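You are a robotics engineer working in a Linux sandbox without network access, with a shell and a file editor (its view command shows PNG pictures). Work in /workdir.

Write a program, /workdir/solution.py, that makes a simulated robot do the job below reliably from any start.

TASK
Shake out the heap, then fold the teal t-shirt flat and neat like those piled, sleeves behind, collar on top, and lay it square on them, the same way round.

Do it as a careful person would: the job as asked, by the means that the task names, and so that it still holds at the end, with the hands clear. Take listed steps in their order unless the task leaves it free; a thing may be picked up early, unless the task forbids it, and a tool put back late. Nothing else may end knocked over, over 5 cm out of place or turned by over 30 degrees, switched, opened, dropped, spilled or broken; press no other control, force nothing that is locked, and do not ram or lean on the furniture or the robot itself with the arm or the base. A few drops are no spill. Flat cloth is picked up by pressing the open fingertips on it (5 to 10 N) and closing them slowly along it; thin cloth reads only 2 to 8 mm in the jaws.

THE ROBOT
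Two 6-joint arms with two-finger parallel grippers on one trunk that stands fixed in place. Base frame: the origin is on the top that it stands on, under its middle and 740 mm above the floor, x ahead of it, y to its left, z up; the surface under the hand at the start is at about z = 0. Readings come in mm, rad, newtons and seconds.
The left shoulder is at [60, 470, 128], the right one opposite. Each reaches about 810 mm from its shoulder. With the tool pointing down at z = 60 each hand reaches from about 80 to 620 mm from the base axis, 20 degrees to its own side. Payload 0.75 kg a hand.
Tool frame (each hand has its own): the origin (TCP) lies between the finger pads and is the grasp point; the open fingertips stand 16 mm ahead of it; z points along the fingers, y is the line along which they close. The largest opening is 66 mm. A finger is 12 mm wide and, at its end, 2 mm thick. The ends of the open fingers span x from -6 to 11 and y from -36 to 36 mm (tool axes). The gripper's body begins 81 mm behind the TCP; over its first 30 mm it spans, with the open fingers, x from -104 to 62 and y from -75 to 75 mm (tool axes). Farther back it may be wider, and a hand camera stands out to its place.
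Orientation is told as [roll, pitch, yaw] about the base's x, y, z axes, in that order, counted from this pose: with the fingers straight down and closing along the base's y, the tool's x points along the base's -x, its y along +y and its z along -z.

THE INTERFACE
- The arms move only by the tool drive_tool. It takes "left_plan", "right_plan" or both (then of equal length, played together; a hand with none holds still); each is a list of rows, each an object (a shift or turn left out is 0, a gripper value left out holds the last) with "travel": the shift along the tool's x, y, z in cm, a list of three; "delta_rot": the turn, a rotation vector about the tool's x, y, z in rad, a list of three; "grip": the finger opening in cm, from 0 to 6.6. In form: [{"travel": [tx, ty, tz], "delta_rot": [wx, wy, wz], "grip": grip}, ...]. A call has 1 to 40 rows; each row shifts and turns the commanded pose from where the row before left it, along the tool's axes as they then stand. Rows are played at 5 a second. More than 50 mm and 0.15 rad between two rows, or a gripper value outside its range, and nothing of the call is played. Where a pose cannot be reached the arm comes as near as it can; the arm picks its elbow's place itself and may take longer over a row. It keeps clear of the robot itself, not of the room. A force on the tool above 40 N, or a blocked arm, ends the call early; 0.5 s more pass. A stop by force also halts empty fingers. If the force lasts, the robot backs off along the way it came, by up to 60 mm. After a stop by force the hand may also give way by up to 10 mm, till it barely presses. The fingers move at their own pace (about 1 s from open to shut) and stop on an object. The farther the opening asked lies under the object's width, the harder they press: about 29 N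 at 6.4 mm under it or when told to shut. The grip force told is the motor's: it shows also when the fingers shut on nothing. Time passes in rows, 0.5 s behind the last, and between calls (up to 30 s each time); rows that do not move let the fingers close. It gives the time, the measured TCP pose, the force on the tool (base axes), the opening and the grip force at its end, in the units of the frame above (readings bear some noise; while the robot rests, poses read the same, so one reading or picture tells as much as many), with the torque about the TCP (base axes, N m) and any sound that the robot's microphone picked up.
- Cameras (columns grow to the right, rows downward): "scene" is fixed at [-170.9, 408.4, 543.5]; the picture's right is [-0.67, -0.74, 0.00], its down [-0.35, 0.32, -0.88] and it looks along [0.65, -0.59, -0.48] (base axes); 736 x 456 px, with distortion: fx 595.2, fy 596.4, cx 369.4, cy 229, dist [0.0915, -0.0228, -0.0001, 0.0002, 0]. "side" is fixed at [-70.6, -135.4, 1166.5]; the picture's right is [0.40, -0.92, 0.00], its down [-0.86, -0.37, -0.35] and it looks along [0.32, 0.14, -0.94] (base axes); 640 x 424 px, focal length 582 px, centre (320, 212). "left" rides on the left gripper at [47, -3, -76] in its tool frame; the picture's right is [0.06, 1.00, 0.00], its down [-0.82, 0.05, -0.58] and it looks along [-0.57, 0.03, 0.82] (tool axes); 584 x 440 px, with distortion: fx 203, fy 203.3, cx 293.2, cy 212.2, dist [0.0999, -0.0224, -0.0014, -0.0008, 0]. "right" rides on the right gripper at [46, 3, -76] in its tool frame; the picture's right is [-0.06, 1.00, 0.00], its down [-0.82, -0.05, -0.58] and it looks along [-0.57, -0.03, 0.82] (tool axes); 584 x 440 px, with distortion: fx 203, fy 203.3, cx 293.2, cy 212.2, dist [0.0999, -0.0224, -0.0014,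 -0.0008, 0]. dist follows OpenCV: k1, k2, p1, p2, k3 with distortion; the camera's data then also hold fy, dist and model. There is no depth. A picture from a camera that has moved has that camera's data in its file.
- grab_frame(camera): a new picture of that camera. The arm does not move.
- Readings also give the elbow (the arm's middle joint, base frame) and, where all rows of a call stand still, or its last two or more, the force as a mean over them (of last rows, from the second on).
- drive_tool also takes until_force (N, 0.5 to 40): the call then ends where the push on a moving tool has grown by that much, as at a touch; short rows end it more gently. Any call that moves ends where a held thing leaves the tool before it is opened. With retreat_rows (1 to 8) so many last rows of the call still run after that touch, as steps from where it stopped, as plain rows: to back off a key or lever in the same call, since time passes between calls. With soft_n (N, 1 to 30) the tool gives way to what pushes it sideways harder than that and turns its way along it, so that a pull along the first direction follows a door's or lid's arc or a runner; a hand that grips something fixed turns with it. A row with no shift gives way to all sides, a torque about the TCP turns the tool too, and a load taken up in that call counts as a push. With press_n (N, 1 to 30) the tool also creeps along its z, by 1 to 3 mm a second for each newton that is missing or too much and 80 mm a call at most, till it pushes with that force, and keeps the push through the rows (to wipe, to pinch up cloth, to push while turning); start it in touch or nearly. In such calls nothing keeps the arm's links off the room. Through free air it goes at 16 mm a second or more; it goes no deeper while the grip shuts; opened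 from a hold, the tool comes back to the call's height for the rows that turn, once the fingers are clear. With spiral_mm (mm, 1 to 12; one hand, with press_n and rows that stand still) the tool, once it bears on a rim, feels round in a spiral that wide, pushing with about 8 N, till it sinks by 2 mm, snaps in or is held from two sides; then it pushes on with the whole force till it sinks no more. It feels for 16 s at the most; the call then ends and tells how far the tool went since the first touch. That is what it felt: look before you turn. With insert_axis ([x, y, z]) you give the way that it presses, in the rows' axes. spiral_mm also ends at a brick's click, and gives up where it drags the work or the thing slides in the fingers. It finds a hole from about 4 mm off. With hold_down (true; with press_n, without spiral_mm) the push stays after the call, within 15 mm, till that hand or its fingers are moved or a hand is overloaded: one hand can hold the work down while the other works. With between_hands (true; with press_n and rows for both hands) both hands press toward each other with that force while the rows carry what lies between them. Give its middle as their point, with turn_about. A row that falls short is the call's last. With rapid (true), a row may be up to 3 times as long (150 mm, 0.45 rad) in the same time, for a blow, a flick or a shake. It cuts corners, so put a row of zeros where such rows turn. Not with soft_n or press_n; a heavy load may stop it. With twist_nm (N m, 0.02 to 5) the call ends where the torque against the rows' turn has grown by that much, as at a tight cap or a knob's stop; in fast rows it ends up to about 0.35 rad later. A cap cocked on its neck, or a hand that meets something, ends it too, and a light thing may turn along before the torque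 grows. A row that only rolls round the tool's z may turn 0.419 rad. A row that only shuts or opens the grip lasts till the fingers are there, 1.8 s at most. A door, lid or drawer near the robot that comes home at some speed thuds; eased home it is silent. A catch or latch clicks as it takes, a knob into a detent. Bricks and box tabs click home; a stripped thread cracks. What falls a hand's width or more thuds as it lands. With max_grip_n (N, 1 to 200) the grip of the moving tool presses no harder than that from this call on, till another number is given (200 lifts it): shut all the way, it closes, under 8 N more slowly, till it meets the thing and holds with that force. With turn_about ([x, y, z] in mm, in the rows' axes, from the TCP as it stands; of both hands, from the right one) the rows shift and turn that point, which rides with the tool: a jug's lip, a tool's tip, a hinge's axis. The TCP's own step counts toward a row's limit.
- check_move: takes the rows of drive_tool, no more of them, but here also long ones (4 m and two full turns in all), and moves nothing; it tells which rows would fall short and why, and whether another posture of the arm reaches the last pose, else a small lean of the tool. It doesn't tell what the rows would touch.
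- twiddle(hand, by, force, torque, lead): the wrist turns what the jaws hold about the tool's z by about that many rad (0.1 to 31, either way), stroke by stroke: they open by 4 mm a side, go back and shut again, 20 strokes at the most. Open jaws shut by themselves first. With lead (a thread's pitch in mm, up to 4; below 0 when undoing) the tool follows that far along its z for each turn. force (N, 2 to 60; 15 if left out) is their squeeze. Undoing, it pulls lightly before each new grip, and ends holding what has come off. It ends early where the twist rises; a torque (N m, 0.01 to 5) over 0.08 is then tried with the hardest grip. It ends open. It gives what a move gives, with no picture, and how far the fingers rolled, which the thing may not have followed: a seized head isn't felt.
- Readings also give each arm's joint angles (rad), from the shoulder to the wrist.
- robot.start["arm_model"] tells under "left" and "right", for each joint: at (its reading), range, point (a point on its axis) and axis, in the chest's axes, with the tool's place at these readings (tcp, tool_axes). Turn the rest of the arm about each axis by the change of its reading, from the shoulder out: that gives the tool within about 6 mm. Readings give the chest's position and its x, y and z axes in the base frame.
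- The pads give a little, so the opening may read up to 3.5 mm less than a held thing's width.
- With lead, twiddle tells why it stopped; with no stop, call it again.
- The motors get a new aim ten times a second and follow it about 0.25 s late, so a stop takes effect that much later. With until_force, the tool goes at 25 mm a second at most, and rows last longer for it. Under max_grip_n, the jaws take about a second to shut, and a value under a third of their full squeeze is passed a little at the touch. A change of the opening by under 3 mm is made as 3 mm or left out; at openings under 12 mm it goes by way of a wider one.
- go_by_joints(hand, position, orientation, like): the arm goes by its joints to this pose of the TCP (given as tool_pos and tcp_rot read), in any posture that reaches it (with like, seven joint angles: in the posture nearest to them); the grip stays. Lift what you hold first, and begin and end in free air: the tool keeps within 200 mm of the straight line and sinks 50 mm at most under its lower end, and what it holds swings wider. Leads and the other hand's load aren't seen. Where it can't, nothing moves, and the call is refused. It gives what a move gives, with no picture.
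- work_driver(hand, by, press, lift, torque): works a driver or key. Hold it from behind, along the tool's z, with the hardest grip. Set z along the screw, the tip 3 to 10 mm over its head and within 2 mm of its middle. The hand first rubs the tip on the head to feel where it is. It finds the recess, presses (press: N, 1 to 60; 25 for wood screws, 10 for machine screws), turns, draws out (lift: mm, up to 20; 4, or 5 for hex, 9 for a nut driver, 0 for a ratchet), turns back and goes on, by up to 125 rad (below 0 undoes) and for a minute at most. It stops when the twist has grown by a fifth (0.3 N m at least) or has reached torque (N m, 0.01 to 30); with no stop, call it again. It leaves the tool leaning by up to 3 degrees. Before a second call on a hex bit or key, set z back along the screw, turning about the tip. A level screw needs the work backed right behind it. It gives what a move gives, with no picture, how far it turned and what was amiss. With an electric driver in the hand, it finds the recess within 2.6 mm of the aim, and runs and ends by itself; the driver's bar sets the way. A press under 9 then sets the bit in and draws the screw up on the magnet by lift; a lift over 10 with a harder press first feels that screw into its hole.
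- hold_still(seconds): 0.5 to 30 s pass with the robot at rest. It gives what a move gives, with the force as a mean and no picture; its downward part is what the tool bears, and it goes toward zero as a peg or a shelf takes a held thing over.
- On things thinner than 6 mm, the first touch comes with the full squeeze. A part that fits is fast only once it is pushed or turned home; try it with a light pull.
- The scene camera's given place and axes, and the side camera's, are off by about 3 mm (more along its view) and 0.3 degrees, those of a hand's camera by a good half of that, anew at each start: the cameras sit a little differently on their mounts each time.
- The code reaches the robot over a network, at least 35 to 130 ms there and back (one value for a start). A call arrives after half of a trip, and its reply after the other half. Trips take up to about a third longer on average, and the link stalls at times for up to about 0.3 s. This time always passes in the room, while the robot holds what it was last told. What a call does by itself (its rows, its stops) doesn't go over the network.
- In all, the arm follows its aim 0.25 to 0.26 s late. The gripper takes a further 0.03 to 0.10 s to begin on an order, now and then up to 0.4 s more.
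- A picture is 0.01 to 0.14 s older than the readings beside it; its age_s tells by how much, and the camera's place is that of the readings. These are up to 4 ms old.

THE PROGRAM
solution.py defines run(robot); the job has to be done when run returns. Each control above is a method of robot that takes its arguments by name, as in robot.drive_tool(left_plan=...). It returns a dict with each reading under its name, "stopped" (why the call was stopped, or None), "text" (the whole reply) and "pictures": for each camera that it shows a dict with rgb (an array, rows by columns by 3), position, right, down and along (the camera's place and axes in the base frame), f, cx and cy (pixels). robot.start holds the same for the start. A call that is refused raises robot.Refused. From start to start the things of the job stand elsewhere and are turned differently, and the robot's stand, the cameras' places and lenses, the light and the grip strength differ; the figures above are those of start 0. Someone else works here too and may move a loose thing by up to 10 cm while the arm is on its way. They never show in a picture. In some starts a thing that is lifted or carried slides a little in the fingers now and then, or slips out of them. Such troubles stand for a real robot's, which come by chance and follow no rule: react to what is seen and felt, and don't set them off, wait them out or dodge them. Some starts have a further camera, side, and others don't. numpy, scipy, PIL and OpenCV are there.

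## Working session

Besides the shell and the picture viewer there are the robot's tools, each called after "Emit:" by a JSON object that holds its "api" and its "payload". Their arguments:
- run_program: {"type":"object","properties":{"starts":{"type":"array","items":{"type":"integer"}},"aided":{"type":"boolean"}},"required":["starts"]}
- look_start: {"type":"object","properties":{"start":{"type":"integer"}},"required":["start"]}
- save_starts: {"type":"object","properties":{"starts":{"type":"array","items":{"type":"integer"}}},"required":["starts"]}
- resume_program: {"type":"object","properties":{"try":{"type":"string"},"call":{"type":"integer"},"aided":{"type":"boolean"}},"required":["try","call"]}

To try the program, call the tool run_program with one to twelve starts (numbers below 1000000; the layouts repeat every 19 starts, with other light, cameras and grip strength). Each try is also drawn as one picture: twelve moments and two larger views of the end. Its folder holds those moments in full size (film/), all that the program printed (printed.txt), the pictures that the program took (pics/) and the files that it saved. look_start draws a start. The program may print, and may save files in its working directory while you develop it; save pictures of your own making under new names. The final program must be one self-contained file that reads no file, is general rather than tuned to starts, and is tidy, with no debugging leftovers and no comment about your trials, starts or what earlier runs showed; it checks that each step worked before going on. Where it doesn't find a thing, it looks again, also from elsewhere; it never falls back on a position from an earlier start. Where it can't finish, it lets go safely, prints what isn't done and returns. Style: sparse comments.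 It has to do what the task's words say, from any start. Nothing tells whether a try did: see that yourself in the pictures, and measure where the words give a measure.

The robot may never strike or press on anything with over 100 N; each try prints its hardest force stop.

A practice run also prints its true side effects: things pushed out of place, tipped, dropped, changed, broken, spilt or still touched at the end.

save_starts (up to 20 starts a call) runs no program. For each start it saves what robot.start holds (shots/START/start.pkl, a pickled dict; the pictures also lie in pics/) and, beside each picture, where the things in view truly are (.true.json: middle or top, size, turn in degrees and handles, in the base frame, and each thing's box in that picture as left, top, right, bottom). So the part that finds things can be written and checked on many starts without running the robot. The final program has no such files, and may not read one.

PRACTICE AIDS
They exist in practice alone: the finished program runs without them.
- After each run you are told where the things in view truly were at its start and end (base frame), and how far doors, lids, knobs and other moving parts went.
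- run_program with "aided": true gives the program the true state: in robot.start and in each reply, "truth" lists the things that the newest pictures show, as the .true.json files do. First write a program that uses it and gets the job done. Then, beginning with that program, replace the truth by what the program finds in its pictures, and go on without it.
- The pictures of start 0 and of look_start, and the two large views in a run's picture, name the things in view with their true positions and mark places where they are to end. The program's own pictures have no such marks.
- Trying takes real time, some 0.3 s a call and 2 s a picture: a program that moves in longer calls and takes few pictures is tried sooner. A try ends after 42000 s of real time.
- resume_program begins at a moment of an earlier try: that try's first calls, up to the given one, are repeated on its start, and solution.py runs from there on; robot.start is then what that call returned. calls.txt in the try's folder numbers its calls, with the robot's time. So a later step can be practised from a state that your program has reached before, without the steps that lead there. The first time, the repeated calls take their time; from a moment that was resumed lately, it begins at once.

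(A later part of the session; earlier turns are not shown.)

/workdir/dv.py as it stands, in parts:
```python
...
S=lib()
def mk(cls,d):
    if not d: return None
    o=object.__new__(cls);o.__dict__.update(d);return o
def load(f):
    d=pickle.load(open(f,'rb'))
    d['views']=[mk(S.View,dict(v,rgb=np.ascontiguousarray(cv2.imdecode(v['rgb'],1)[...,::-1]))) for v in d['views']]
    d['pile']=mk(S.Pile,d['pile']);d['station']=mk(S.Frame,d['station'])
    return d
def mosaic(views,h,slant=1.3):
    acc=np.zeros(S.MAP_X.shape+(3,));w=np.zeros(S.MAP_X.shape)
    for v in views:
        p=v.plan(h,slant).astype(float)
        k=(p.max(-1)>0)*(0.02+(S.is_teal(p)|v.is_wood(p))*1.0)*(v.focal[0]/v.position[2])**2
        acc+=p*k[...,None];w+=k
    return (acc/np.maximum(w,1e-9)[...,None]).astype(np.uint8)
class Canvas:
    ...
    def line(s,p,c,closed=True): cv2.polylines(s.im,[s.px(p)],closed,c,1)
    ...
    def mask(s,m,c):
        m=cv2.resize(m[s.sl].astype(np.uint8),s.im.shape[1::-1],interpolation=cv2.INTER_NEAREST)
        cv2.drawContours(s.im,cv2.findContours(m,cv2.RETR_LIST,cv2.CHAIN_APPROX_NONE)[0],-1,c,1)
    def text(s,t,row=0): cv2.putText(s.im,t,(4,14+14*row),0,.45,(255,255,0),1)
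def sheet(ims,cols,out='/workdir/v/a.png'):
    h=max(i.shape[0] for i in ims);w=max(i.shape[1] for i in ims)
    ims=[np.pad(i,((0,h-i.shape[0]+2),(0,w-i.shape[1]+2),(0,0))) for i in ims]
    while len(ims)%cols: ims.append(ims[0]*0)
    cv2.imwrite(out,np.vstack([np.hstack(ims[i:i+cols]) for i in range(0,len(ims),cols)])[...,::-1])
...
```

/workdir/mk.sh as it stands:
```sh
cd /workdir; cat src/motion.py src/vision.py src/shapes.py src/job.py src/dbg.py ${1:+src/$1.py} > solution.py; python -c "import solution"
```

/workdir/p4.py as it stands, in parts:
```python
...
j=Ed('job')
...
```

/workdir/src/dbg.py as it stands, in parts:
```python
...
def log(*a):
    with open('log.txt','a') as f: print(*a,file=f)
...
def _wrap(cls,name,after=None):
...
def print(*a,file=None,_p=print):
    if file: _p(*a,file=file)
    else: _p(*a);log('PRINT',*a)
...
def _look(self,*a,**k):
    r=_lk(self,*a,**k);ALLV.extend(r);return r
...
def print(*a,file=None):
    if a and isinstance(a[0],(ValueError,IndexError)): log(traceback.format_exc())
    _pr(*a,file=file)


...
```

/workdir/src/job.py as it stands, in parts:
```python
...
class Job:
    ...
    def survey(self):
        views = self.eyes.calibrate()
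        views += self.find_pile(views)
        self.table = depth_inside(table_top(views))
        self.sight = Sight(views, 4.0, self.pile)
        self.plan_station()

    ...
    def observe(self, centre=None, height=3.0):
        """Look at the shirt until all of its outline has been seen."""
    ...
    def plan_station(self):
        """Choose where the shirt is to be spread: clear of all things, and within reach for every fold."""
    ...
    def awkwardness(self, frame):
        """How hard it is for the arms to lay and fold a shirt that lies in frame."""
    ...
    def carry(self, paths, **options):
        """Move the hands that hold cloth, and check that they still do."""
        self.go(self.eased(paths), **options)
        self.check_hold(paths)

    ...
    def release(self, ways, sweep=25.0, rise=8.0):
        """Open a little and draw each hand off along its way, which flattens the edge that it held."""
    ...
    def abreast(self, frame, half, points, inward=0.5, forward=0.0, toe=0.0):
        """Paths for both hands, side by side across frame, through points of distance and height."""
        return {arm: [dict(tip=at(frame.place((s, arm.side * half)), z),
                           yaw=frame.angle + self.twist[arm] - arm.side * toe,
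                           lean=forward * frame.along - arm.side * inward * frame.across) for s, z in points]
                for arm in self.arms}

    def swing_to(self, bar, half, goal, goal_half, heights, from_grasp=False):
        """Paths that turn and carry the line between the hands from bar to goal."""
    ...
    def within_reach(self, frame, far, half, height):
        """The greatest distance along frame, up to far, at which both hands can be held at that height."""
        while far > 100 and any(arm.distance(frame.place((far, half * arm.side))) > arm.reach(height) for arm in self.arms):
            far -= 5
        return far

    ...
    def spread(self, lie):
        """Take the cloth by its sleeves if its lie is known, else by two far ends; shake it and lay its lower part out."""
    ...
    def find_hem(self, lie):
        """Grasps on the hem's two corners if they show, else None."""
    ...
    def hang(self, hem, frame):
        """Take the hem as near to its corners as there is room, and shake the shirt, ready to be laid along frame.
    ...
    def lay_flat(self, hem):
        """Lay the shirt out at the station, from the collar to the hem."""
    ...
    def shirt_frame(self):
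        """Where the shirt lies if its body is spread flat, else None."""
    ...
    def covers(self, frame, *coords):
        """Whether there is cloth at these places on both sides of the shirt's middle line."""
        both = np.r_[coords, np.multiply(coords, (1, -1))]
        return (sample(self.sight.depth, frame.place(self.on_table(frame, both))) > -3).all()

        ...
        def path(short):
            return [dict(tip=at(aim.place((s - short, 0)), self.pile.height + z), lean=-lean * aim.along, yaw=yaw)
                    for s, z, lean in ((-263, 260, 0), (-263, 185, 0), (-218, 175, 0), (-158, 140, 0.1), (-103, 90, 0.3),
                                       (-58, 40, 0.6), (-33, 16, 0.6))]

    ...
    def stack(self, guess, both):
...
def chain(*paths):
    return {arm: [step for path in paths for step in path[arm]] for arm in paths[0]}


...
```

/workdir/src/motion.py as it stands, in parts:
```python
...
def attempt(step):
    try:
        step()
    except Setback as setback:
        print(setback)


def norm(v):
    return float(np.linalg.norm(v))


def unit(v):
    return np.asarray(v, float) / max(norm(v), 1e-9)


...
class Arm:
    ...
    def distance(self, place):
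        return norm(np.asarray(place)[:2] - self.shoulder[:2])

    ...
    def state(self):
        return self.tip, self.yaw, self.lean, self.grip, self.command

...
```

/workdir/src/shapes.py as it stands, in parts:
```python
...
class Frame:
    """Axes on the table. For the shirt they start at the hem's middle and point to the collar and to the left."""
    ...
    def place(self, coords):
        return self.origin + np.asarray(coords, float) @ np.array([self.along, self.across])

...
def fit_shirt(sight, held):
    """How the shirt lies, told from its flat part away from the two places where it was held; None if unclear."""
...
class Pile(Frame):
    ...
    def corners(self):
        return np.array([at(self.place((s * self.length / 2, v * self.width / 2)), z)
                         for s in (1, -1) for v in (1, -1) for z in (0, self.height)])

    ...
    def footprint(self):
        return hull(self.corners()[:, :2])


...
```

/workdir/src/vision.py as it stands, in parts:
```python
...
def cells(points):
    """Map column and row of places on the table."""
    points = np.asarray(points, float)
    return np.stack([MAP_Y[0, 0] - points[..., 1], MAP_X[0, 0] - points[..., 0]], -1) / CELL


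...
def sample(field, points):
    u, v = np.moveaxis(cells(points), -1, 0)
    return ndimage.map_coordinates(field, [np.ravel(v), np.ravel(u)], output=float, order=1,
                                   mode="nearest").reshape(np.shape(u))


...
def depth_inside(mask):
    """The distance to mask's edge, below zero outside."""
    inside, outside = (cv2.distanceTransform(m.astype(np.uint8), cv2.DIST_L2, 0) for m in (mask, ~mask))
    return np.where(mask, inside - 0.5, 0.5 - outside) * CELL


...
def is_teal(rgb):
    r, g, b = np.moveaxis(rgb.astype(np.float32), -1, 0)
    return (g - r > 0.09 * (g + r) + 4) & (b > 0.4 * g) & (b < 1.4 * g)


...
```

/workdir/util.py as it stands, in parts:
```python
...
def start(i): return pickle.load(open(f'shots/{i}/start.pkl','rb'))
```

View /workdir/v/a.png

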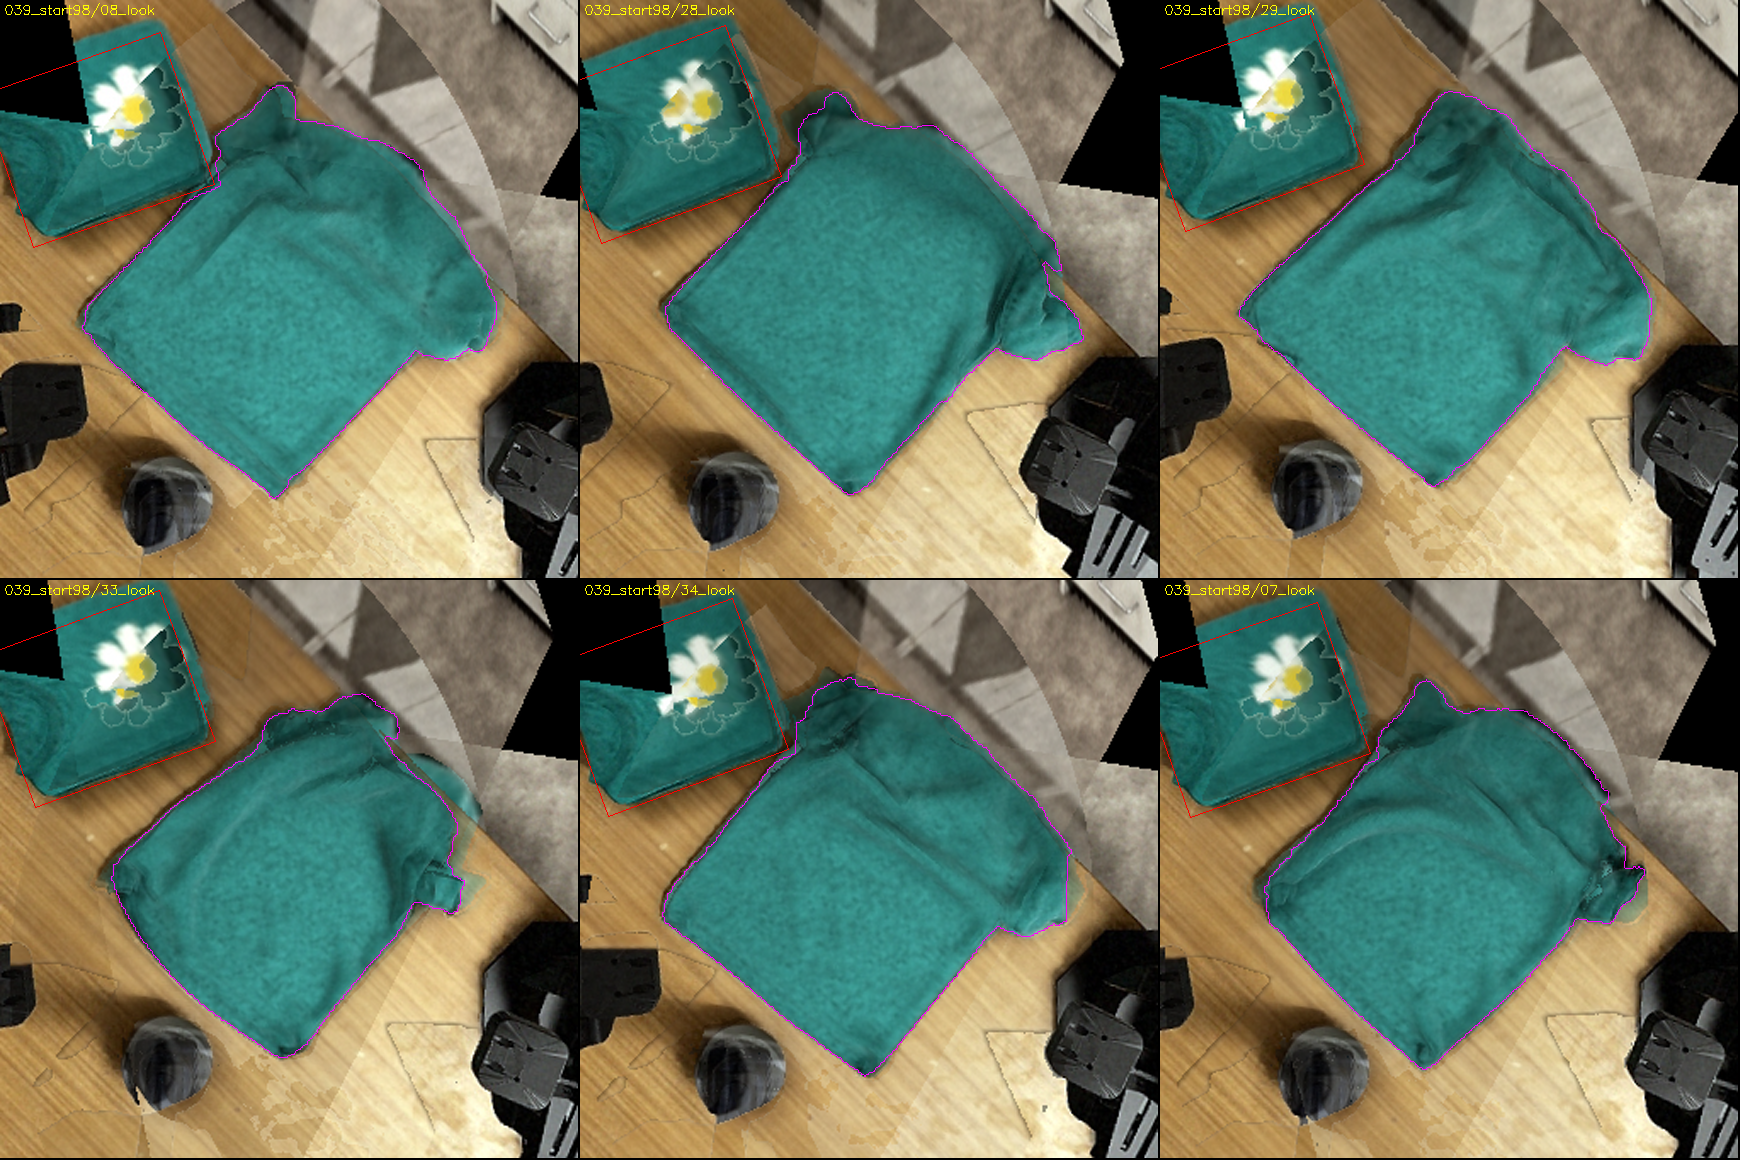

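```bash
cd /workdir; cat > stn.py <<'EOF'
"""plan the station for one recent run of each layout and print its terms"""
from dv import *
from multiprocessing import Pool
s0=pickle.load(open('shots/0/start.pkl','rb'))
class R: start=s0;Refused=Exception
def one(r):
    st=pickle.load(open(f'{r}/state.pkl','rb'));j=S.Job(R())
    j.pile=mk(S.Pile,st['pile']);j.table=S.depth_inside(st['table']);j.plan_station();f=j.station
    P=f.place(S.SHIRT_OUTLINE);n=int(r.split('start')[1])
    pile=S.sample(S.depth_inside(~j.pile.footprint()),P).min();base=min(a.distance(p) for a in j.arms for p in P)-105
    t=f'L{n%19:2d} {r[5:]:14s} {f.origin.round()} {np.degrees(f.angle):.0f} pile {pile:.0f} base {base:.0f} mast {np.linalg.norm(P,axis=1).min():.0f} over {-S.sample(j.table,P).min():.0f} far {j.within_reach(f,424,146,450)} awk {j.awkwardness(f):.0f}'
    d=load(sorted(glob.glob(r+'/*_survey.pkl'))[0]);c=Canvas(mosaic(d['views'],0),(-150,680,-560,560),.8)
    c.mask(st['table'],(0,0,255));c.line(j.pile.corners()[[0,2,6,4]],(255,0,0));c.line(P,(255,255,255));c.text(t[:20]);return t,c.im
want=[int(a) for a in sys.argv[2:]] or range(19);runs=[]
for L in want: runs+=[r for r in sorted(glob.glob('runs/03[3-9]_*')+glob.glob('runs/04*')) if int(r.split('start')[1])%19==L and os.path.exists(r+'/state.pkl') and glob.glob(r+'/*_survey.pkl')][-int(sys.argv[1]):]
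res=Pool(2).map(one,runs)
for t,_ in res: print(t)
sheet([i for _,i in res],4)
EOF
python stn.py 1
```

```text
L 0 039_start95    [65.  6.] -13 pile 14 base 201 mast 62 over 3 far 424 awk 10
L 1 039_start115   [ 63. -14.] -30 pile 15 base 86 mast 62 over 36 far 424 awk 22
L 2 039_start97    [ 64. -11.] -28 pile 14 base 99 mast 62 over 31 far 424 awk 18
L 3 039_start98    [ 85. -21.] -44 pile 13 base 6 mast 76 over 59 far 339 awk 85
L 4 039_start99    [84. 12.] -5 pile 138 base 199 mast 84 over -127 far 424 awk 8
L 5 039_start100   [ 61. -25.] -3 pile 17 base 182 mast 63 over 2 far 424 awk 7
L 6 036_start82    [ 41. -50.] -33 pile 14 base 30 mast 62 over 45 far 389 awk 50
L 7 039_start102   [62. -1.] -8 pile 14 base 202 mast 62 over 1 far 424 awk 7
L 8 038_start84    [65. -9.] -28 pile 19 base 106 mast 62 over 34 far 424 awk 17
L 9 038_start85    [119. -78.] 3 pile 44 base 141 mast 115 over -20 far 424 awk 14
L10 039_start105   [ 82. -20.] -3 pile 50 base 188 mast 84 over -35 far 424 awk 8
L11 039_start106   [83. -5.] 1 pile 60 base 204 mast 83 over -35 far 424 awk 8
L12 038_start88    [ 60. -26.] -4 pile 17 base 181 mast 62 over -10 far 424 awk 8
L13 038_start89    [ 55. -31.] -39 pile 14 base 10 mast 62 over 41 far 369 awk 69
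L14 038_start90    [ 82. -30.] -1 pile 47 base 179 mast 83 over -38 far 424 awk 8
L15 039_start110   [ 83. -38.] 1 pile 153 base 171 mast 83 over -22 far 424 awk 8
L16 039_start111   [ 64. -14.] -31 pile 16 base 81 mast 62 over 33 far 419 awk 24
L17 038_start93    [ 62. -17.] -33 pile 14 base 64 mast 62 over 35 far 404 awk 32
L18 039_start113   [ 46. -52.] -27 pile 15 base 68 mast 65 over 47 far 419 awk 23
```

View /workdir/v/a.png

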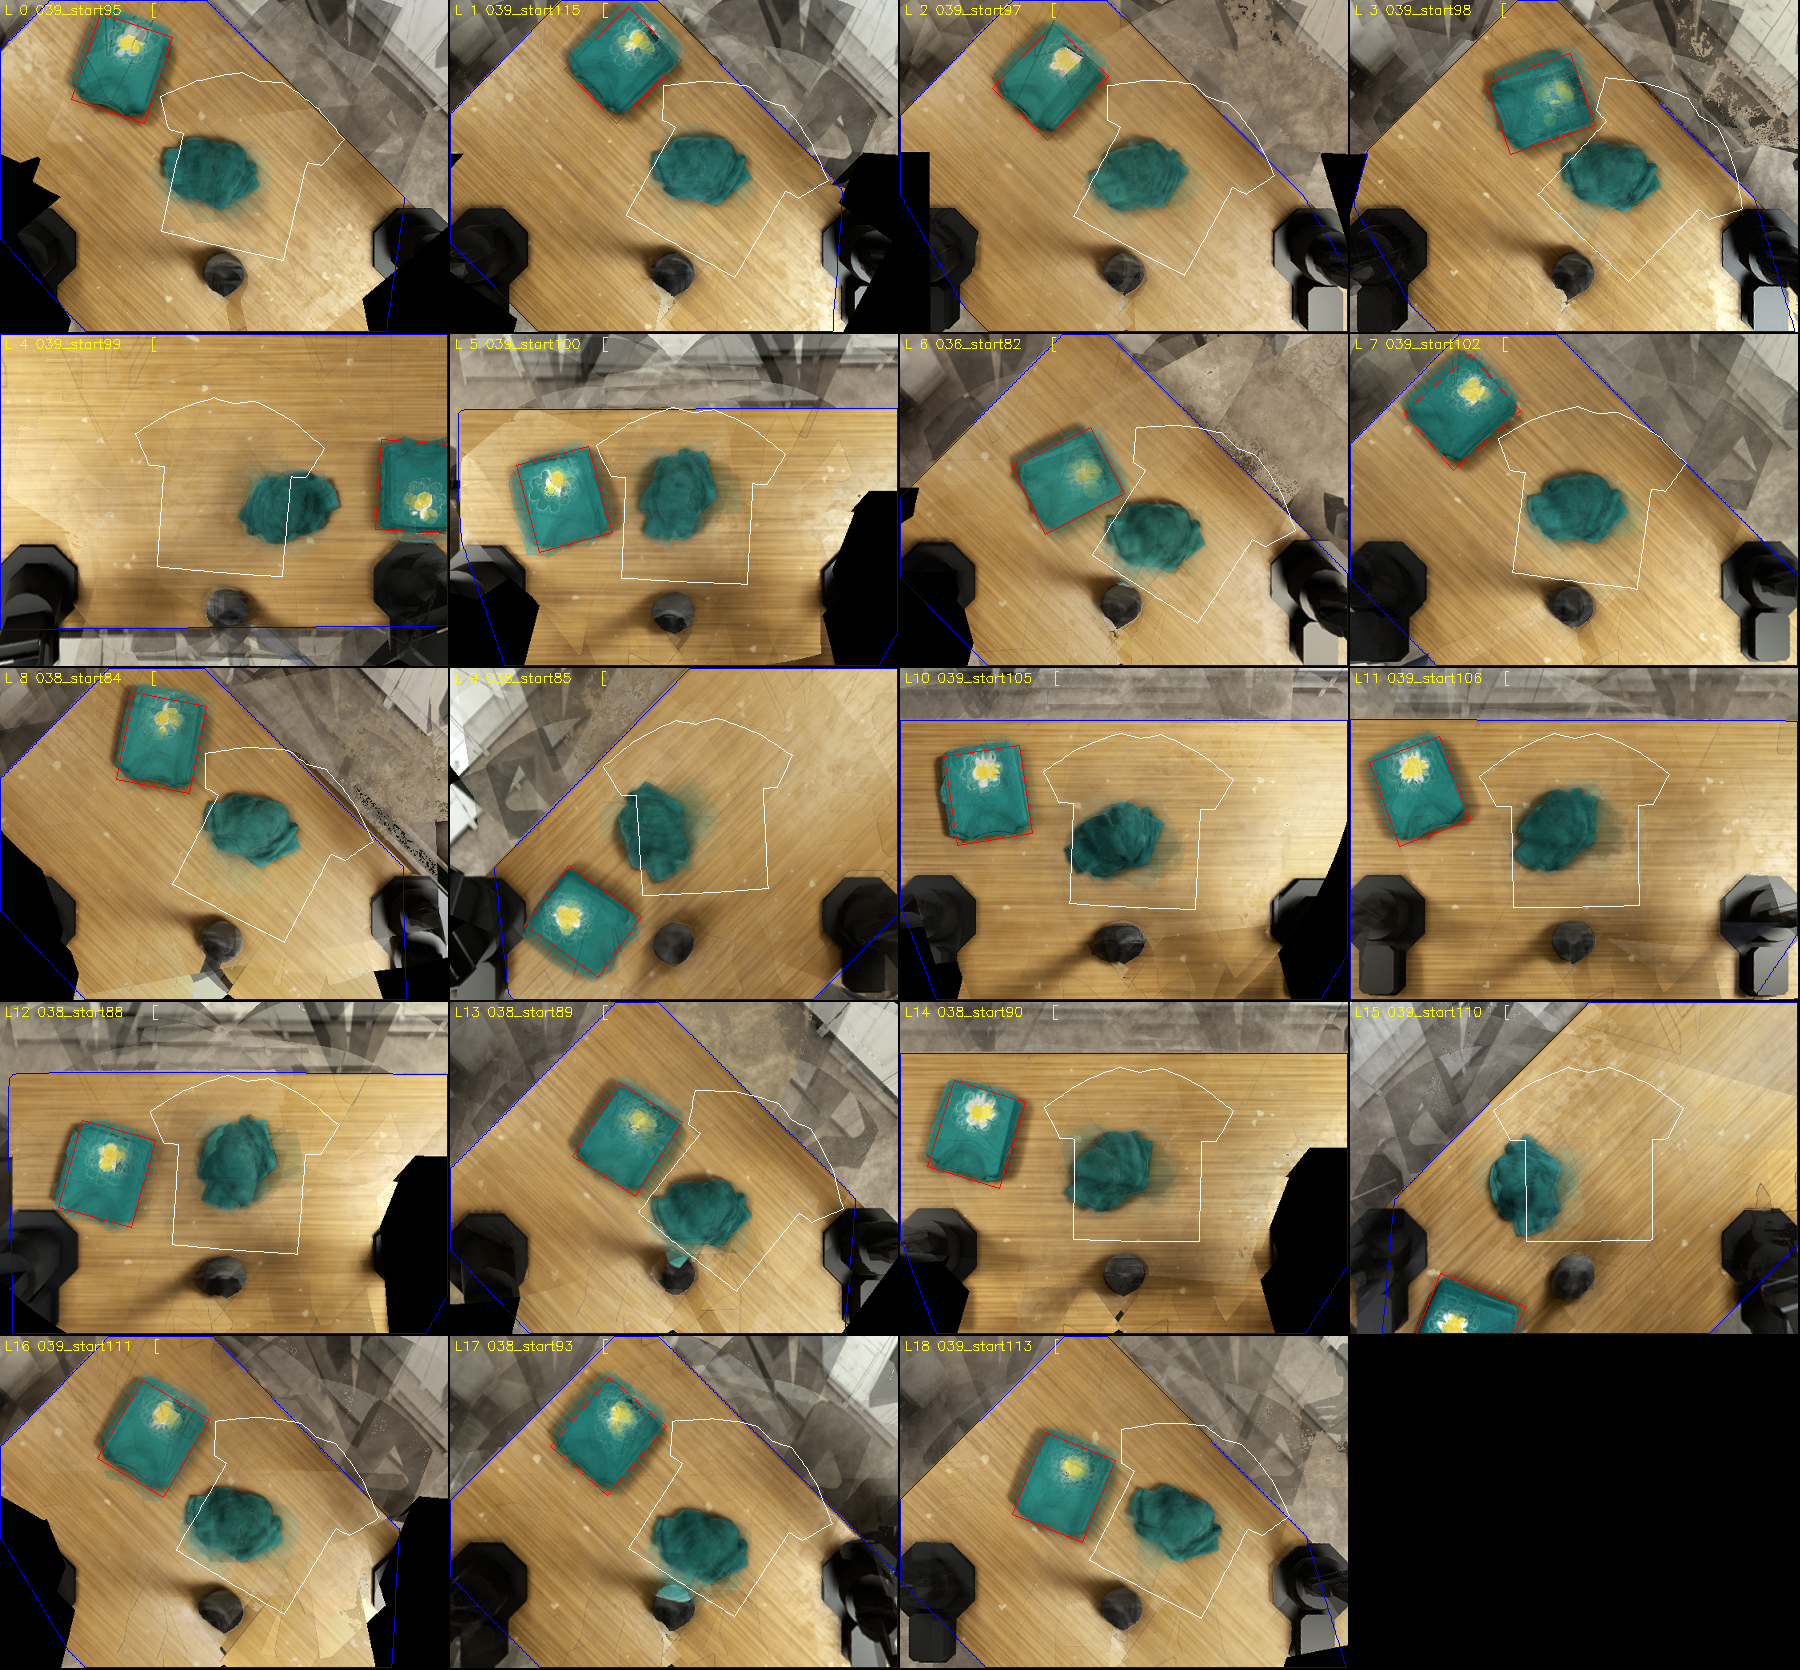

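```bash
cd /workdir; cat > src/e25.py <<'EOF'

VAR=[0]
def _lay(self, hem):
    import os
    k=(0,1.3,2.0)[(int(os.getcwd().split('start')[-1])//19+VAR[0])%3];VAR[0]+=1
    middle, half, frame = self.hang(hem, self.station)
    far = self.within_reach(frame, 424, half, 450)
    log('VARIANT',k,'far',far,'next dump',N[0]+1)
    low=chain(self.abreast(frame, half, [(184, 150)], 0.45, 0.3, 0.2),self.abreast(frame, half, [(76, 60), (35, 24), (25, 15)], 0.42, 0.42, 0.7))
    if k:
        self.carry(chain(self.swing_to(middle, half, Frame(frame.place((far-k*(434-far), 0)), frame.angle), half, (485, 480)),{a:[dict(rows=3)] for a in self.arms}),speed=200)
        p=self.abreast(frame, half, [(far,455),(min(far, 400), 380), (min(far, 330), 290)])
        for path in p.values():
            path[0].update(rows=3,speed=700);path[1].update(speed=220)
        self.carry(p,speed=220,rapid=True)
        self.carry(low,speed=220)
    else:
        self.carry(chain(self.swing_to(middle, half, Frame(frame.place((far, 0)), frame.angle), half, (485, 450)),
                     self.abreast(frame, half, [(min(far, 400), 380), (min(far, 330), 290)]),low), speed=220)
    self.released = [arm.tip[:2] for arm in self.arms]
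    self.release({arm: unit(arm.side * frame.across - frame.along) for arm in self.arms}, 22, 18)
Job.lay_flat=_lay;_wrap(Job,'lay_flat')
def experiment(robot):
    j=Job(robot);j.survey()
    for r in range(10):
        try:
            j.observe();frame=j.shirt_frame()
            lie = frame or (fit_shirt(j.sight, j.released) if j.released else None)
            hem=j.find_hem(lie)
            if frame: log('FLAT',j.covers(frame,(288,172)),j.covers(frame,(320,174),(360,155)))
            j.lays+=1
            if hem: j.lay_flat(hem)
            else:
                j.lays,j.spreads=0,j.spreads+1;j.spread(lie if j.spreads%5 else None)
        except Setback as e: print(e);attempt(j.recover)
    j.observe()
EOF
./mk.sh e25
```

```text
(no output)
```

Emit:
{"api": "run_program", "payload": {"starts": [3,41,60,79,98,22,13,51,70,6,44,63]}}

```text
start 3: the program ran to its end; ended at 384 s after 219 calls; force stops 0; side effects: none; picture: runs/042_start3/film.png
truly, at the start (base frame, mm): teal t-shirt middle [241.0, -95.0, 32.0], its own corners (two of the hem, then the upper outer ends) [[298.0, -150.0, 1.0], [243.0, -103.0, 1.0], [279.0, 8.0, 1.0], [222.0, -188.0, 1.0]], the middle of its top edge [200.0, -19.0, 5.0], 21% lying open
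truly, at the end (base frame, mm): teal t-shirt middle [257.0, -166.0, 3.0], its own corners (two of the hem, then the upper outer ends) [[4.0, -136.0, 2.0], [189.0, 68.0, 2.0], [488.0, -64.0, 9.0], [211.0, -357.0, 1.0]], the middle of its top edge [391.0, -278.0, -31.0], 92% lying open; folded teal t-shirt middle [422.0, 89.0, 31.0], turned 20.0 degrees; folded teal t-shirt middle [417.0, 82.0, 10.0], turned 18.0 degrees

start 41: the program ran to its end; ended at 375 s after 226 calls; force stops 0; side effects: none; picture: runs/042_start41/film.png
truly, at the start (base frame, mm): teal t-shirt middle [241.0, -95.0, 32.0], its own corners (two of the hem, then the upper outer ends) [[298.0, -150.0, 1.0], [243.0, -103.0, 1.0], [279.0, 8.0, 1.0], [222.0, -188.0, 1.0]], the middle of its top edge [200.0, -19.0, 5.0], 21% lying open
truly, at the end (base frame, mm): teal t-shirt middle [249.0, -173.0, 2.0], its own corners (two of the hem, then the upper outer ends) [[1.0, -146.0, 2.0], [179.0, 70.0, 1.0], [481.0, -75.0, 6.0], [176.0, -421.0, 8.0]], the middle of its top edge [385.0, -288.0, -29.0], 96% lying open; folded teal t-shirt middle [422.0, 89.0, 31.0], turned 20.0 degrees; folded teal t-shirt middle [417.0, 82.0, 10.0], turned 18.0 degrees

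start 60: the program ran to its end; ended at 386 s after 223 calls; force stops 0; side effects: daisy tee is still touched; picture: runs/042_start60/film.png
truly, at the start (base frame, mm): teal t-shirt middle [241.0, -95.0, 32.0], its own corners (two of the hem, then the upper outer ends) [[298.0, -150.0, 1.0], [243.0, -103.0, 1.0], [279.0, 8.0, 1.0], [222.0, -188.0, 1.0]], the middle of its top edge [200.0, -19.0, 5.0], 21% lying open; folded teal t-shirt middle [422.0, 89.0, 31.0], turned 20.0 degrees; folded teal t-shirt middle [417.0, 82.0, 10.0], turned 18.0 degrees
truly, at the end (base frame, mm): teal t-shirt middle [249.0, -182.0, 2.0], its own corners (two of the hem, then the upper outer ends) [[-3.0, -145.0, 2.0], [198.0, 77.0, 2.0], [482.0, -90.0, 6.0], [177.0, -434.0, 9.0]], the middle of its top edge [373.0, -294.0, -38.0], 94% lying open; folded teal t-shirt middle [422.0, 89.0, 31.0], turned 20.0 degrees; folded teal t-shirt middle [417.0, 82.0, 10.0], turned 18.0 degrees

start 79: the program ran to its end; ended at 395 s after 230 calls; force stops 0; side effects: none; picture: runs/042_start79/film.png
truly, at the start (base frame, mm): teal t-shirt middle [241.0, -95.0, 32.0], its own corners (two of the hem, then the upper outer ends) [[298.0, -150.0, 1.0], [243.0, -103.0, 1.0], [279.0, 8.0, 1.0], [222.0, -188.0, 1.0]], the middle of its top edge [200.0, -19.0, 5.0], 21% lying open; folded teal t-shirt middle [423.0, 89.0, 31.0], turned 20.0 degrees; folded teal t-shirt middle [418.0, 81.0, 10.0], turned 18.0 degrees
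truly, at the end (base frame, mm): teal t-shirt middle [229.0, -173.0, 8.0], its own corners (two of the hem, then the upper outer ends) [[1.0, -130.0, 2.0], [192.0, 77.0, 8.0], [422.0, -148.0, 15.0], [157.0, -345.0, 5.0]], the middle of its top edge [330.0, -266.0, 2.0], 79% lying open; folded teal t-shirt middle [423.0, 89.0, 31.0], turned 20.0 degrees; folded teal t-shirt middle [418.0, 81.0, 10.0], turned 18.0 degrees

start 98: the program ran to its end; ended at 384 s after 230 calls; force stops 0; side effects: none; picture: runs/042_start98/film.png
truly, at the start (base frame, mm): teal t-shirt middle [241.0, -95.0, 32.0], its own corners (two of the hem, then the upper outer ends) [[298.0, -150.0, 1.0], [243.0, -103.0, 1.0], [279.0, 8.0, 1.0], [222.0, -188.0, 1.0]], the middle of its top edge [200.0, -19.0, 5.0], 21% lying open; folded teal t-shirt middle [423.0, 89.0, 31.0], turned 20.0 degrees
truly, at the end (base frame, mm): teal t-shirt middle [255.0, -173.0, 2.0], its own corners (two of the hem, then the upper outer ends) [[1.0, -146.0, 2.0], [195.0, 69.0, 2.0], [482.0, -85.0, 9.0], [179.0, -409.0, 13.0]], the middle of its top edge [384.0, -283.0, -34.0], 93% lying open; folded teal t-shirt middle [423.0, 89.0, 31.0], turned 20.0 degrees; folded teal t-shirt middle [418.0, 81.0, 10.0], turned 18.0 degrees

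start 22: the program ran to its end; ended at 398 s after 236 calls; force stops 0; side effects: none; picture: runs/042_start22/film.png
truly, at the start (base frame, mm): teal t-shirt middle [241.0, -95.0, 32.0], its own corners (two of the hem, then the upper outer ends) [[298.0, -150.0, 1.0], [243.0, -103.0, 1.0], [279.0, 8.0, 1.0], [222.0, -188.0, 1.0]], the middle of its top edge [200.0, -19.0, 5.0], 21% lying open
truly, at the end (base frame, mm): teal t-shirt middle [259.0, -177.0, 2.0], its own corners (two of the hem, then the upper outer ends) [[1.0, -133.0, 2.0], [200.0, 72.0, 10.0], [484.0, -134.0, 6.0], [187.0, -427.0, 7.0]], the middle of its top edge [382.0, -283.0, -42.0], 90% lying open; folded teal t-shirt middle [423.0, 89.0, 31.0], turned 20.0 degrees; folded teal t-shirt middle [418.0, 81.0, 10.0], turned 18.0 degrees

start 13: the program ran to its end; ended at 396 s after 242 calls; force stops 0; side effects: none; picture: runs/042_start13/film.png
truly, at the start (base frame, mm): teal t-shirt middle [150.0, -70.0, 32.0], its own corners (two of the hem, then the upper outer ends) [[215.0, -116.0, 1.0], [153.0, -78.0, 1.0], [173.0, 37.0, 1.0], [145.0, -165.0, 1.0]], the middle of its top edge [99.0, -1.0, 5.0], 20% lying open
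truly, at the end (base frame, mm): teal t-shirt middle [235.0, -171.0, 3.0], its own corners (two of the hem, then the upper outer ends) [[-20.0, -159.0, 2.0], [157.0, 68.0, 1.0], [454.0, -45.0, 8.0], [182.0, -410.0, 7.0]], the middle of its top edge [388.0, -283.0, -16.0], 98% lying open; folded teal t-shirt middle [333.0, 121.0, 31.0], turned 59.0 degrees; folded teal t-shirt middle [328.0, 114.0, 10.0], turned 56.0 degrees

start 51: the program ran to its end; ended at 386 s after 231 calls; force stops 0; side effects: none; picture: runs/042_start51/film.png
truly, at the start (base frame, mm): teal t-shirt middle [150.0, -70.0, 32.0], its own corners (two of the hem, then the upper outer ends) [[215.0, -116.0, 1.0], [153.0, -78.0, 1.0], [173.0, 37.0, 1.0], [145.0, -165.0, 1.0]], the middle of its top edge [99.0, -1.0, 5.0], 20% lying open; folded teal t-shirt middle [333.0, 121.0, 31.0], turned 59.0 degrees; folded teal t-shirt middle [328.0, 114.0, 10.0], turned 56.0 degrees
truly, at the end (base frame, mm): teal t-shirt middle [223.0, -166.0, 4.0], its own corners (two of the hem, then the upper outer ends) [[-15.0, -166.0, 2.0], [139.0, 75.0, 10.0], [417.0, -48.0, 13.0], [181.0, -360.0, 1.0]], the middle of its top edge [377.0, -282.0, -6.0], 93% lying open; folded teal t-shirt middle [333.0, 121.0, 31.0], turned 59.0 degrees; folded teal t-shirt middle [328.0, 114.0, 10.0], turned 56.0 degrees

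start 70: the program ran to its end; ended at 391 s after 243 calls; force stops 0; side effects: daisy tee is still touched; picture: runs/042_start70/film.png
truly, at the start (base frame, mm): teal t-shirt middle [150.0, -70.0, 32.0], its own corners (two of the hem, then the upper outer ends) [[215.0, -116.0, 1.0], [153.0, -78.0, 1.0], [173.0, 37.0, 1.0], [145.0, -165.0, 1.0]], the middle of its top edge [99.0, -1.0, 5.0], 20% lying open; folded teal t-shirt middle [333.0, 121.0, 31.0], turned 59.0 degrees; folded teal t-shirt middle [328.0, 114.0, 10.0], turned 56.0 degrees
truly, at the end (base frame, mm): teal t-shirt middle [225.0, -150.0, 3.0], its own corners (two of the hem, then the upper outer ends) [[-21.0, -152.0, 1.0], [148.0, 68.0, 3.0], [449.0, -44.0, 10.0], [170.0, -400.0, 8.0]], the middle of its top edge [388.0, -264.0, 0.0], 96% lying open; folded teal t-shirt middle [333.0, 121.0, 31.0], turned 59.0 degrees; folded teal t-shirt middle [328.0, 114.0, 10.0], turned 56.0 degrees

start 6: the program ran to its end; ended at 407 s after 256 calls; force stops 0; side effects: none; picture: runs/042_start6/film.png
truly, at the start (base frame, mm): teal t-shirt middle [168.0, -85.0, 32.0], its own corners (two of the hem, then the upper outer ends) [[228.0, -137.0, 1.0], [171.0, -93.0, 1.0], [201.0, 20.0, 1.0], [154.0, -179.0, 1.0]], the middle of its top edge [124.0, -11.0, 5.0], 21% lying open; folded teal t-shirt middle [308.0, 139.0, 31.0], turned 28.0 degrees; folded teal t-shirt middle [306.0, 134.0, 10.0], turned 25.0 degrees
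truly, at the end (base frame, mm): teal t-shirt middle [234.0, -173.0, 3.0], its own corners (two of the hem, then the upper outer ends) [[-36.0, -195.0, 2.0], [135.0, 54.0, 1.0], [402.0, -60.0, 4.0], [254.0, -403.0, -3.0]], the middle of its top edge [398.0, -270.0, -13.0], 92% lying open; folded teal t-shirt middle [308.0, 139.0, 31.0], turned 28.0 degrees; folded teal t-shirt middle [306.0, 134.0, 10.0], turned 25.0 degrees

start 44: the program ran to its end; ended at 380 s after 237 calls; force stops 0; side effects: none; picture: runs/042_start44/film.png
truly, at the start (base frame, mm): teal t-shirt middle [168.0, -85.0, 32.0], its own corners (two of the hem, then the upper outer ends) [[228.0, -137.0, 1.0], [171.0, -93.0, 1.0], [201.0, 20.0, 1.0], [154.0, -179.0, 1.0]], the middle of its top edge [124.0, -11.0, 5.0], 21% lying open; folded teal t-shirt middle [308.0, 139.0, 31.0], turned 28.0 degrees; folded teal t-shirt middle [306.0, 134.0, 10.0], turned 25.0 degrees
truly, at the end (base frame, mm): teal t-shirt middle [224.0, -162.0, 4.0], its own corners (two of the hem, then the upper outer ends) [[-31.0, -189.0, 2.0], [115.0, 54.0, 11.0], [380.0, -63.0, 8.0], [201.0, -408.0, 11.0]], the middle of its top edge [396.0, -256.0, -2.0], 94% lying open; folded teal t-shirt middle [308.0, 139.0, 31.0], turned 28.0 degrees; folded teal t-shirt middle [306.0, 134.0, 10.0], turned 25.0 degrees

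start 63: the program ran to its end; ended at 394 s after 234 calls; force stops 0; side effects: none; picture: runs/042_start63/film.png
truly, at the start (base frame, mm): teal t-shirt middle [168.0, -85.0, 32.0], its own corners (two of the hem, then the upper outer ends) [[228.0, -137.0, 1.0], [171.0, -93.0, 1.0], [201.0, 20.0, 1.0], [154.0, -179.0, 1.0]], the middle of its top edge [124.0, -11.0, 5.0], 21% lying open; folded teal t-shirt middle [308.0, 139.0, 31.0], turned 28.0 degrees; folded teal t-shirt middle [306.0, 134.0, 10.0], turned 25.0 degrees
truly, at the end (base frame, mm): teal t-shirt middle [228.0, -173.0, 4.0], its own corners (two of the hem, then the upper outer ends) [[-36.0, -188.0, 2.0], [137.0, 56.0, 2.0], [394.0, -78.0, 7.0], [213.0, -408.0, 9.0]], the middle of its top edge [392.0, -273.0, -11.0], 94% lying open; folded teal t-shirt middle [308.0, 139.0, 31.0], turned 28.0 degrees; folded teal t-shirt middle [306.0, 134.0, 10.0], turned 25.0 degrees
```

```bash
cd /workdir; grep -H "VARIANT\|^FLAT\|PRINT\|TEXT\|Traceback" runs/042_start*/log.txt | cut -c10-230 | sed 's/log.txt//' | head -150
```

```text
start13/:VARIANT 0 far 374 next dump 5
start13/:FLAT True True
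start13/:VARIANT 1.3 far 374 next dump 6
start13/:FLAT True True
start13/:VARIANT 2.0 far 374 next dump 7
start13/:FLAT True True
start13/:VARIANT 0 far 374 next dump 8
start13/:FLAT True True
start13/:VARIANT 1.3 far 374 next dump 9
start13/:FLAT True True
start13/:VARIANT 2.0 far 374 next dump 10
start13/:FLAT True True
start13/:VARIANT 0 far 374 next dump 11
start13/:FLAT True True
start13/:VARIANT 1.3 far 374 next dump 12
start13/:FLAT True True
start13/:VARIANT 2.0 far 374 next dump 13
start22/:VARIANT 1.3 far 319 next dump 5
start22/:VARIANT 2.0 far 324 next dump 7
start22/:VARIANT 0 far 334 next dump 8
start22/:VARIANT 1.3 far 334 next dump 9
start22/:FLAT True True
start22/:VARIANT 2.0 far 334 next dump 10
start22/:FLAT True True
start22/:VARIANT 0 far 334 next dump 11
start22/:FLAT True True
start22/:VARIANT 1.3 far 334 next dump 12
start22/:FLAT True True
start22/:VARIANT 2.0 far 334 next dump 13
start3/:VARIANT 0 far 334 next dump 5
start3/:FLAT True False
start3/:VARIANT 1.3 far 334 next dump 6
start3/:FLAT True True
start3/:VARIANT 2.0 far 334 next dump 7
start3/:FLAT True True
start3/:VARIANT 0 far 334 next dump 8
start3/:FLAT True False
start3/:VARIANT 1.3 far 334 next dump 9
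start3/:FLAT True True
start3/:VARIANT 2.0 far 334 next dump 10
start3/:FLAT True True
start3/:VARIANT 0 far 334 next dump 11
start3/:FLAT True False
start3/:VARIANT 1.3 far 334 next dump 12
start3/:FLAT True True
start3/:VARIANT 2.0 far 334 next dump 13
start41/:VARIANT 2.0 far 339 next dump 5
start41/:FLAT True True
start41/:VARIANT 0 far 339 next dump 6
start41/:FLAT False False
start41/:VARIANT 1.3 far 339 next dump 7
start41/:FLAT True True
start41/:VARIANT 2.0 far 339 next dump 8
start41/:FLAT True True
start41/:VARIANT 0 far 339 next dump 9
start41/:FLAT False False
start41/:VARIANT 1.3 far 339 next dump 10
start41/:FLAT True True
start41/:VARIANT 2.0 far 339 next dump 11
start41/:FLAT True True
start41/:VARIANT 0 far 339 next dump 12
start41/:FLAT True False
start41/:VARIANT 1.3 far 339 next dump 13
start44/:VARIANT 2.0 far 379 next dump 5
start44/:FLAT True True
start44/:VARIANT 0 far 379 next dump 6
start44/:FLAT True True
start44/:VARIANT 1.3 far 379 next dump 7
start44/:FLAT True True
start44/:VARIANT 2.0 far 379 next dump 8
start44/:FLAT True True
start44/:VARIANT 0 far 379 next dump 9
start44/:FLAT True True
start44/:VARIANT 1.3 far 379 next dump 10
start44/:FLAT True True
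start44/:VARIANT 2.0 far 379 next dump 11
start44/:FLAT True True
start44/:VARIANT 0 far 379 next dump 12
start44/:FLAT True True
start44/:VARIANT 1.3 far 379 next dump 13
start51/:VARIANT 2.0 far 369 next dump 5
start51/:FLAT True True
start51/:VARIANT 0 far 369 next dump 6
start51/:FLAT True True
start51/:VARIANT 1.3 far 369 next dump 7
start51/:FLAT True True
start51/:VARIANT 2.0 far 369 next dump 8
start51/:FLAT True True
start51/:VARIANT 0 far 369 next dump 9
start51/:FLAT True True
start51/:VARIANT 1.3 far 369 next dump 10
start51/:FLAT True True
start51/:VARIANT 2.0 far 369 next dump 11
start51/:FLAT True True
start51/:VARIANT 0 far 369 next dump 12
start51/:VARIANT 1.3 far 369 next dump 13
start6/:VARIANT 0 far 379 next dump 5
start6/:FLAT True True
start6/:VARIANT 1.3 far 379 next dump 6
start6/:FLAT True True
start6/:VARIANT 2.0 far 379 next dump 7
start6/:FLAT True True
start6/:VARIANT 0 far 379 next dump 8
start6/:FLAT True True
start6/:VARIANT 1.3 far 379 next dump 9
start6/:FLAT True True
start6/:VARIANT 2.0 far 379 next dump 10
start6/:FLAT True True
start6/:VARIANT 0 far 379 next dump 11
start6/:FLAT True True
start6/:VARIANT 1.3 far 379 next dump 12
start6/:FLAT True True
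start6/:VARIANT 2.0 far 379 next dump 13
start60/:VARIANT 0 far 339 next dump 5
start60/:FLAT True False
start60/:VARIANT 1.3 far 339 next dump 6
start60/:FLAT True True
start60/:VARIANT 2.0 far 339 next dump 7
start60/:FLAT True True
start60/:VARIANT 0 far 339 next dump 8
start60/:FLAT True True
start60/:VARIANT 1.3 far 339 next dump 9
start60/:FLAT True True
start60/:VARIANT 2.0 far 339 next dump 10
start60/:FLAT True True
start60/:VARIANT 0 far 339 next dump 11
start60/:FLAT True False
start60/:VARIANT 1.3 far 339 next dump 12
start60/:FLAT True True
start60/:VARIANT 2.0 far 339 next dump 13
start63/:VARIANT 0 far 369 next dump 5
start63/:FLAT True True
start63/:VARIANT 1.3 far 369 next dump 6
start63/:FLAT True True
start63/:VARIANT 2.0 far 369 next dump 7
start63/:FLAT True True
start63/:VARIANT 0 far 369 next dump 8
start63/:FLAT True True
start63/:VARIANT 1.3 far 369 next dump 9
start63/:FLAT True True
start63/:VARIANT 2.0 far 369 next dump 10
start63/:FLAT True True
start63/:VARIANT 0 far 369 next dump 11
start63/:FLAT True True
start63/:VARIANT 1.3 far 369 next dump 12
start63/:FLAT True True
start63/:VARIANT 2.0 far 369 next dump 13
start70/:VARIANT 0 far 369 next dump 5
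start70/:FLAT True True
start70/:VARIANT 1.3 far 369 next dump 6
```

```bash
cd /workdir; cat > vr.py <<'EOF'
from dv import *
import re
from multiprocessing import Pool
def one(a):
    f,k=a;d=load(f);fr=d['station'];z=.52
    sv=np.stack(np.meshgrid(np.arange(470,-30,-1/z),np.arange(270,-270,-1/z),indexing='ij'),-1)
    im=cv2.remap(mosaic(d['views'],3.),S.cells(fr.place(sv)).astype(np.float32),None,cv2.INTER_CUBIC)
    im=np.clip(im*(135/np.percentile(im[S.is_teal(im)][:,1],60)),0,255).astype(np.uint8)
    cv2.putText(im,f'{f[14:-9]} k{k}',(3,12),0,.42,(255,255,0),1);return im
items={'0':[],'1.3':[],'2.0':[]}
for s in sys.argv[2:]:
    r=f'runs/042_start{s}'
    for k,n in re.findall(r'VARIANT (\S+) far \d+ next dump (\d+)',open(r+'/log.txt').read())[1:]:
        f=f'{r}/{int(n):02d}_look.pkl'
        if os.path.exists(f): items[k].append((f,k))
n=int(sys.argv[1])
sheet(Pool(2).map(one,[a for k in items for a in (items[k]*2)[:n]]),7)
EOF
python vr.py 14 3 41 60 79 98 22; grep -c "TEXT\|PRINT" runs/042_*/log.txt; grep -h "TEXT\|PRINT" runs/042_*/log.txt | cut -c1-200; grep -h -A3 BYJ runs/042_start3/log.txt | cut -c1-200 | head
```

```text
runs/042_start13/log.txt:0
runs/042_start22/log.txt:0
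runs/042_start3/log.txt:0
runs/042_start41/log.txt:0
runs/042_start44/log.txt:0
runs/042_start51/log.txt:0
runs/042_start6/log.txt:0
runs/042_start60/log.txt:0
runs/042_start63/log.txt:0
runs/042_start70/log.txt:0
runs/042_start79/log.txt:0
runs/042_start98/log.txt:0
  BYJOINTS {'hand': 'left', 'position': [429.2804083236407, 247.7046119330117, 300.38580869998447], 'orientation': [0.017048779689816884, -0.42602974442649466, -1.5700719671746004], 'like': [0.367, 0.
time: 45.7
left_tool_pos: [429.0, 247.6, 297.8]
left_tcp_rot: [0.011, -0.42, -1.567]
--
  BYJOINTS {'hand': 'right', 'position': [154.51588447813336, -286.93961893983584, 372.7570794283325], 'orientation': [-0.011484404526733827, -0.3099784597974957, 1.1606228054145382], 'like': [1.101, 
time: 57.9
left_tool_pos: [190.8, 95.6, 359.3]
left_tcp_rot: [0.018, -0.318, -1.325]
```

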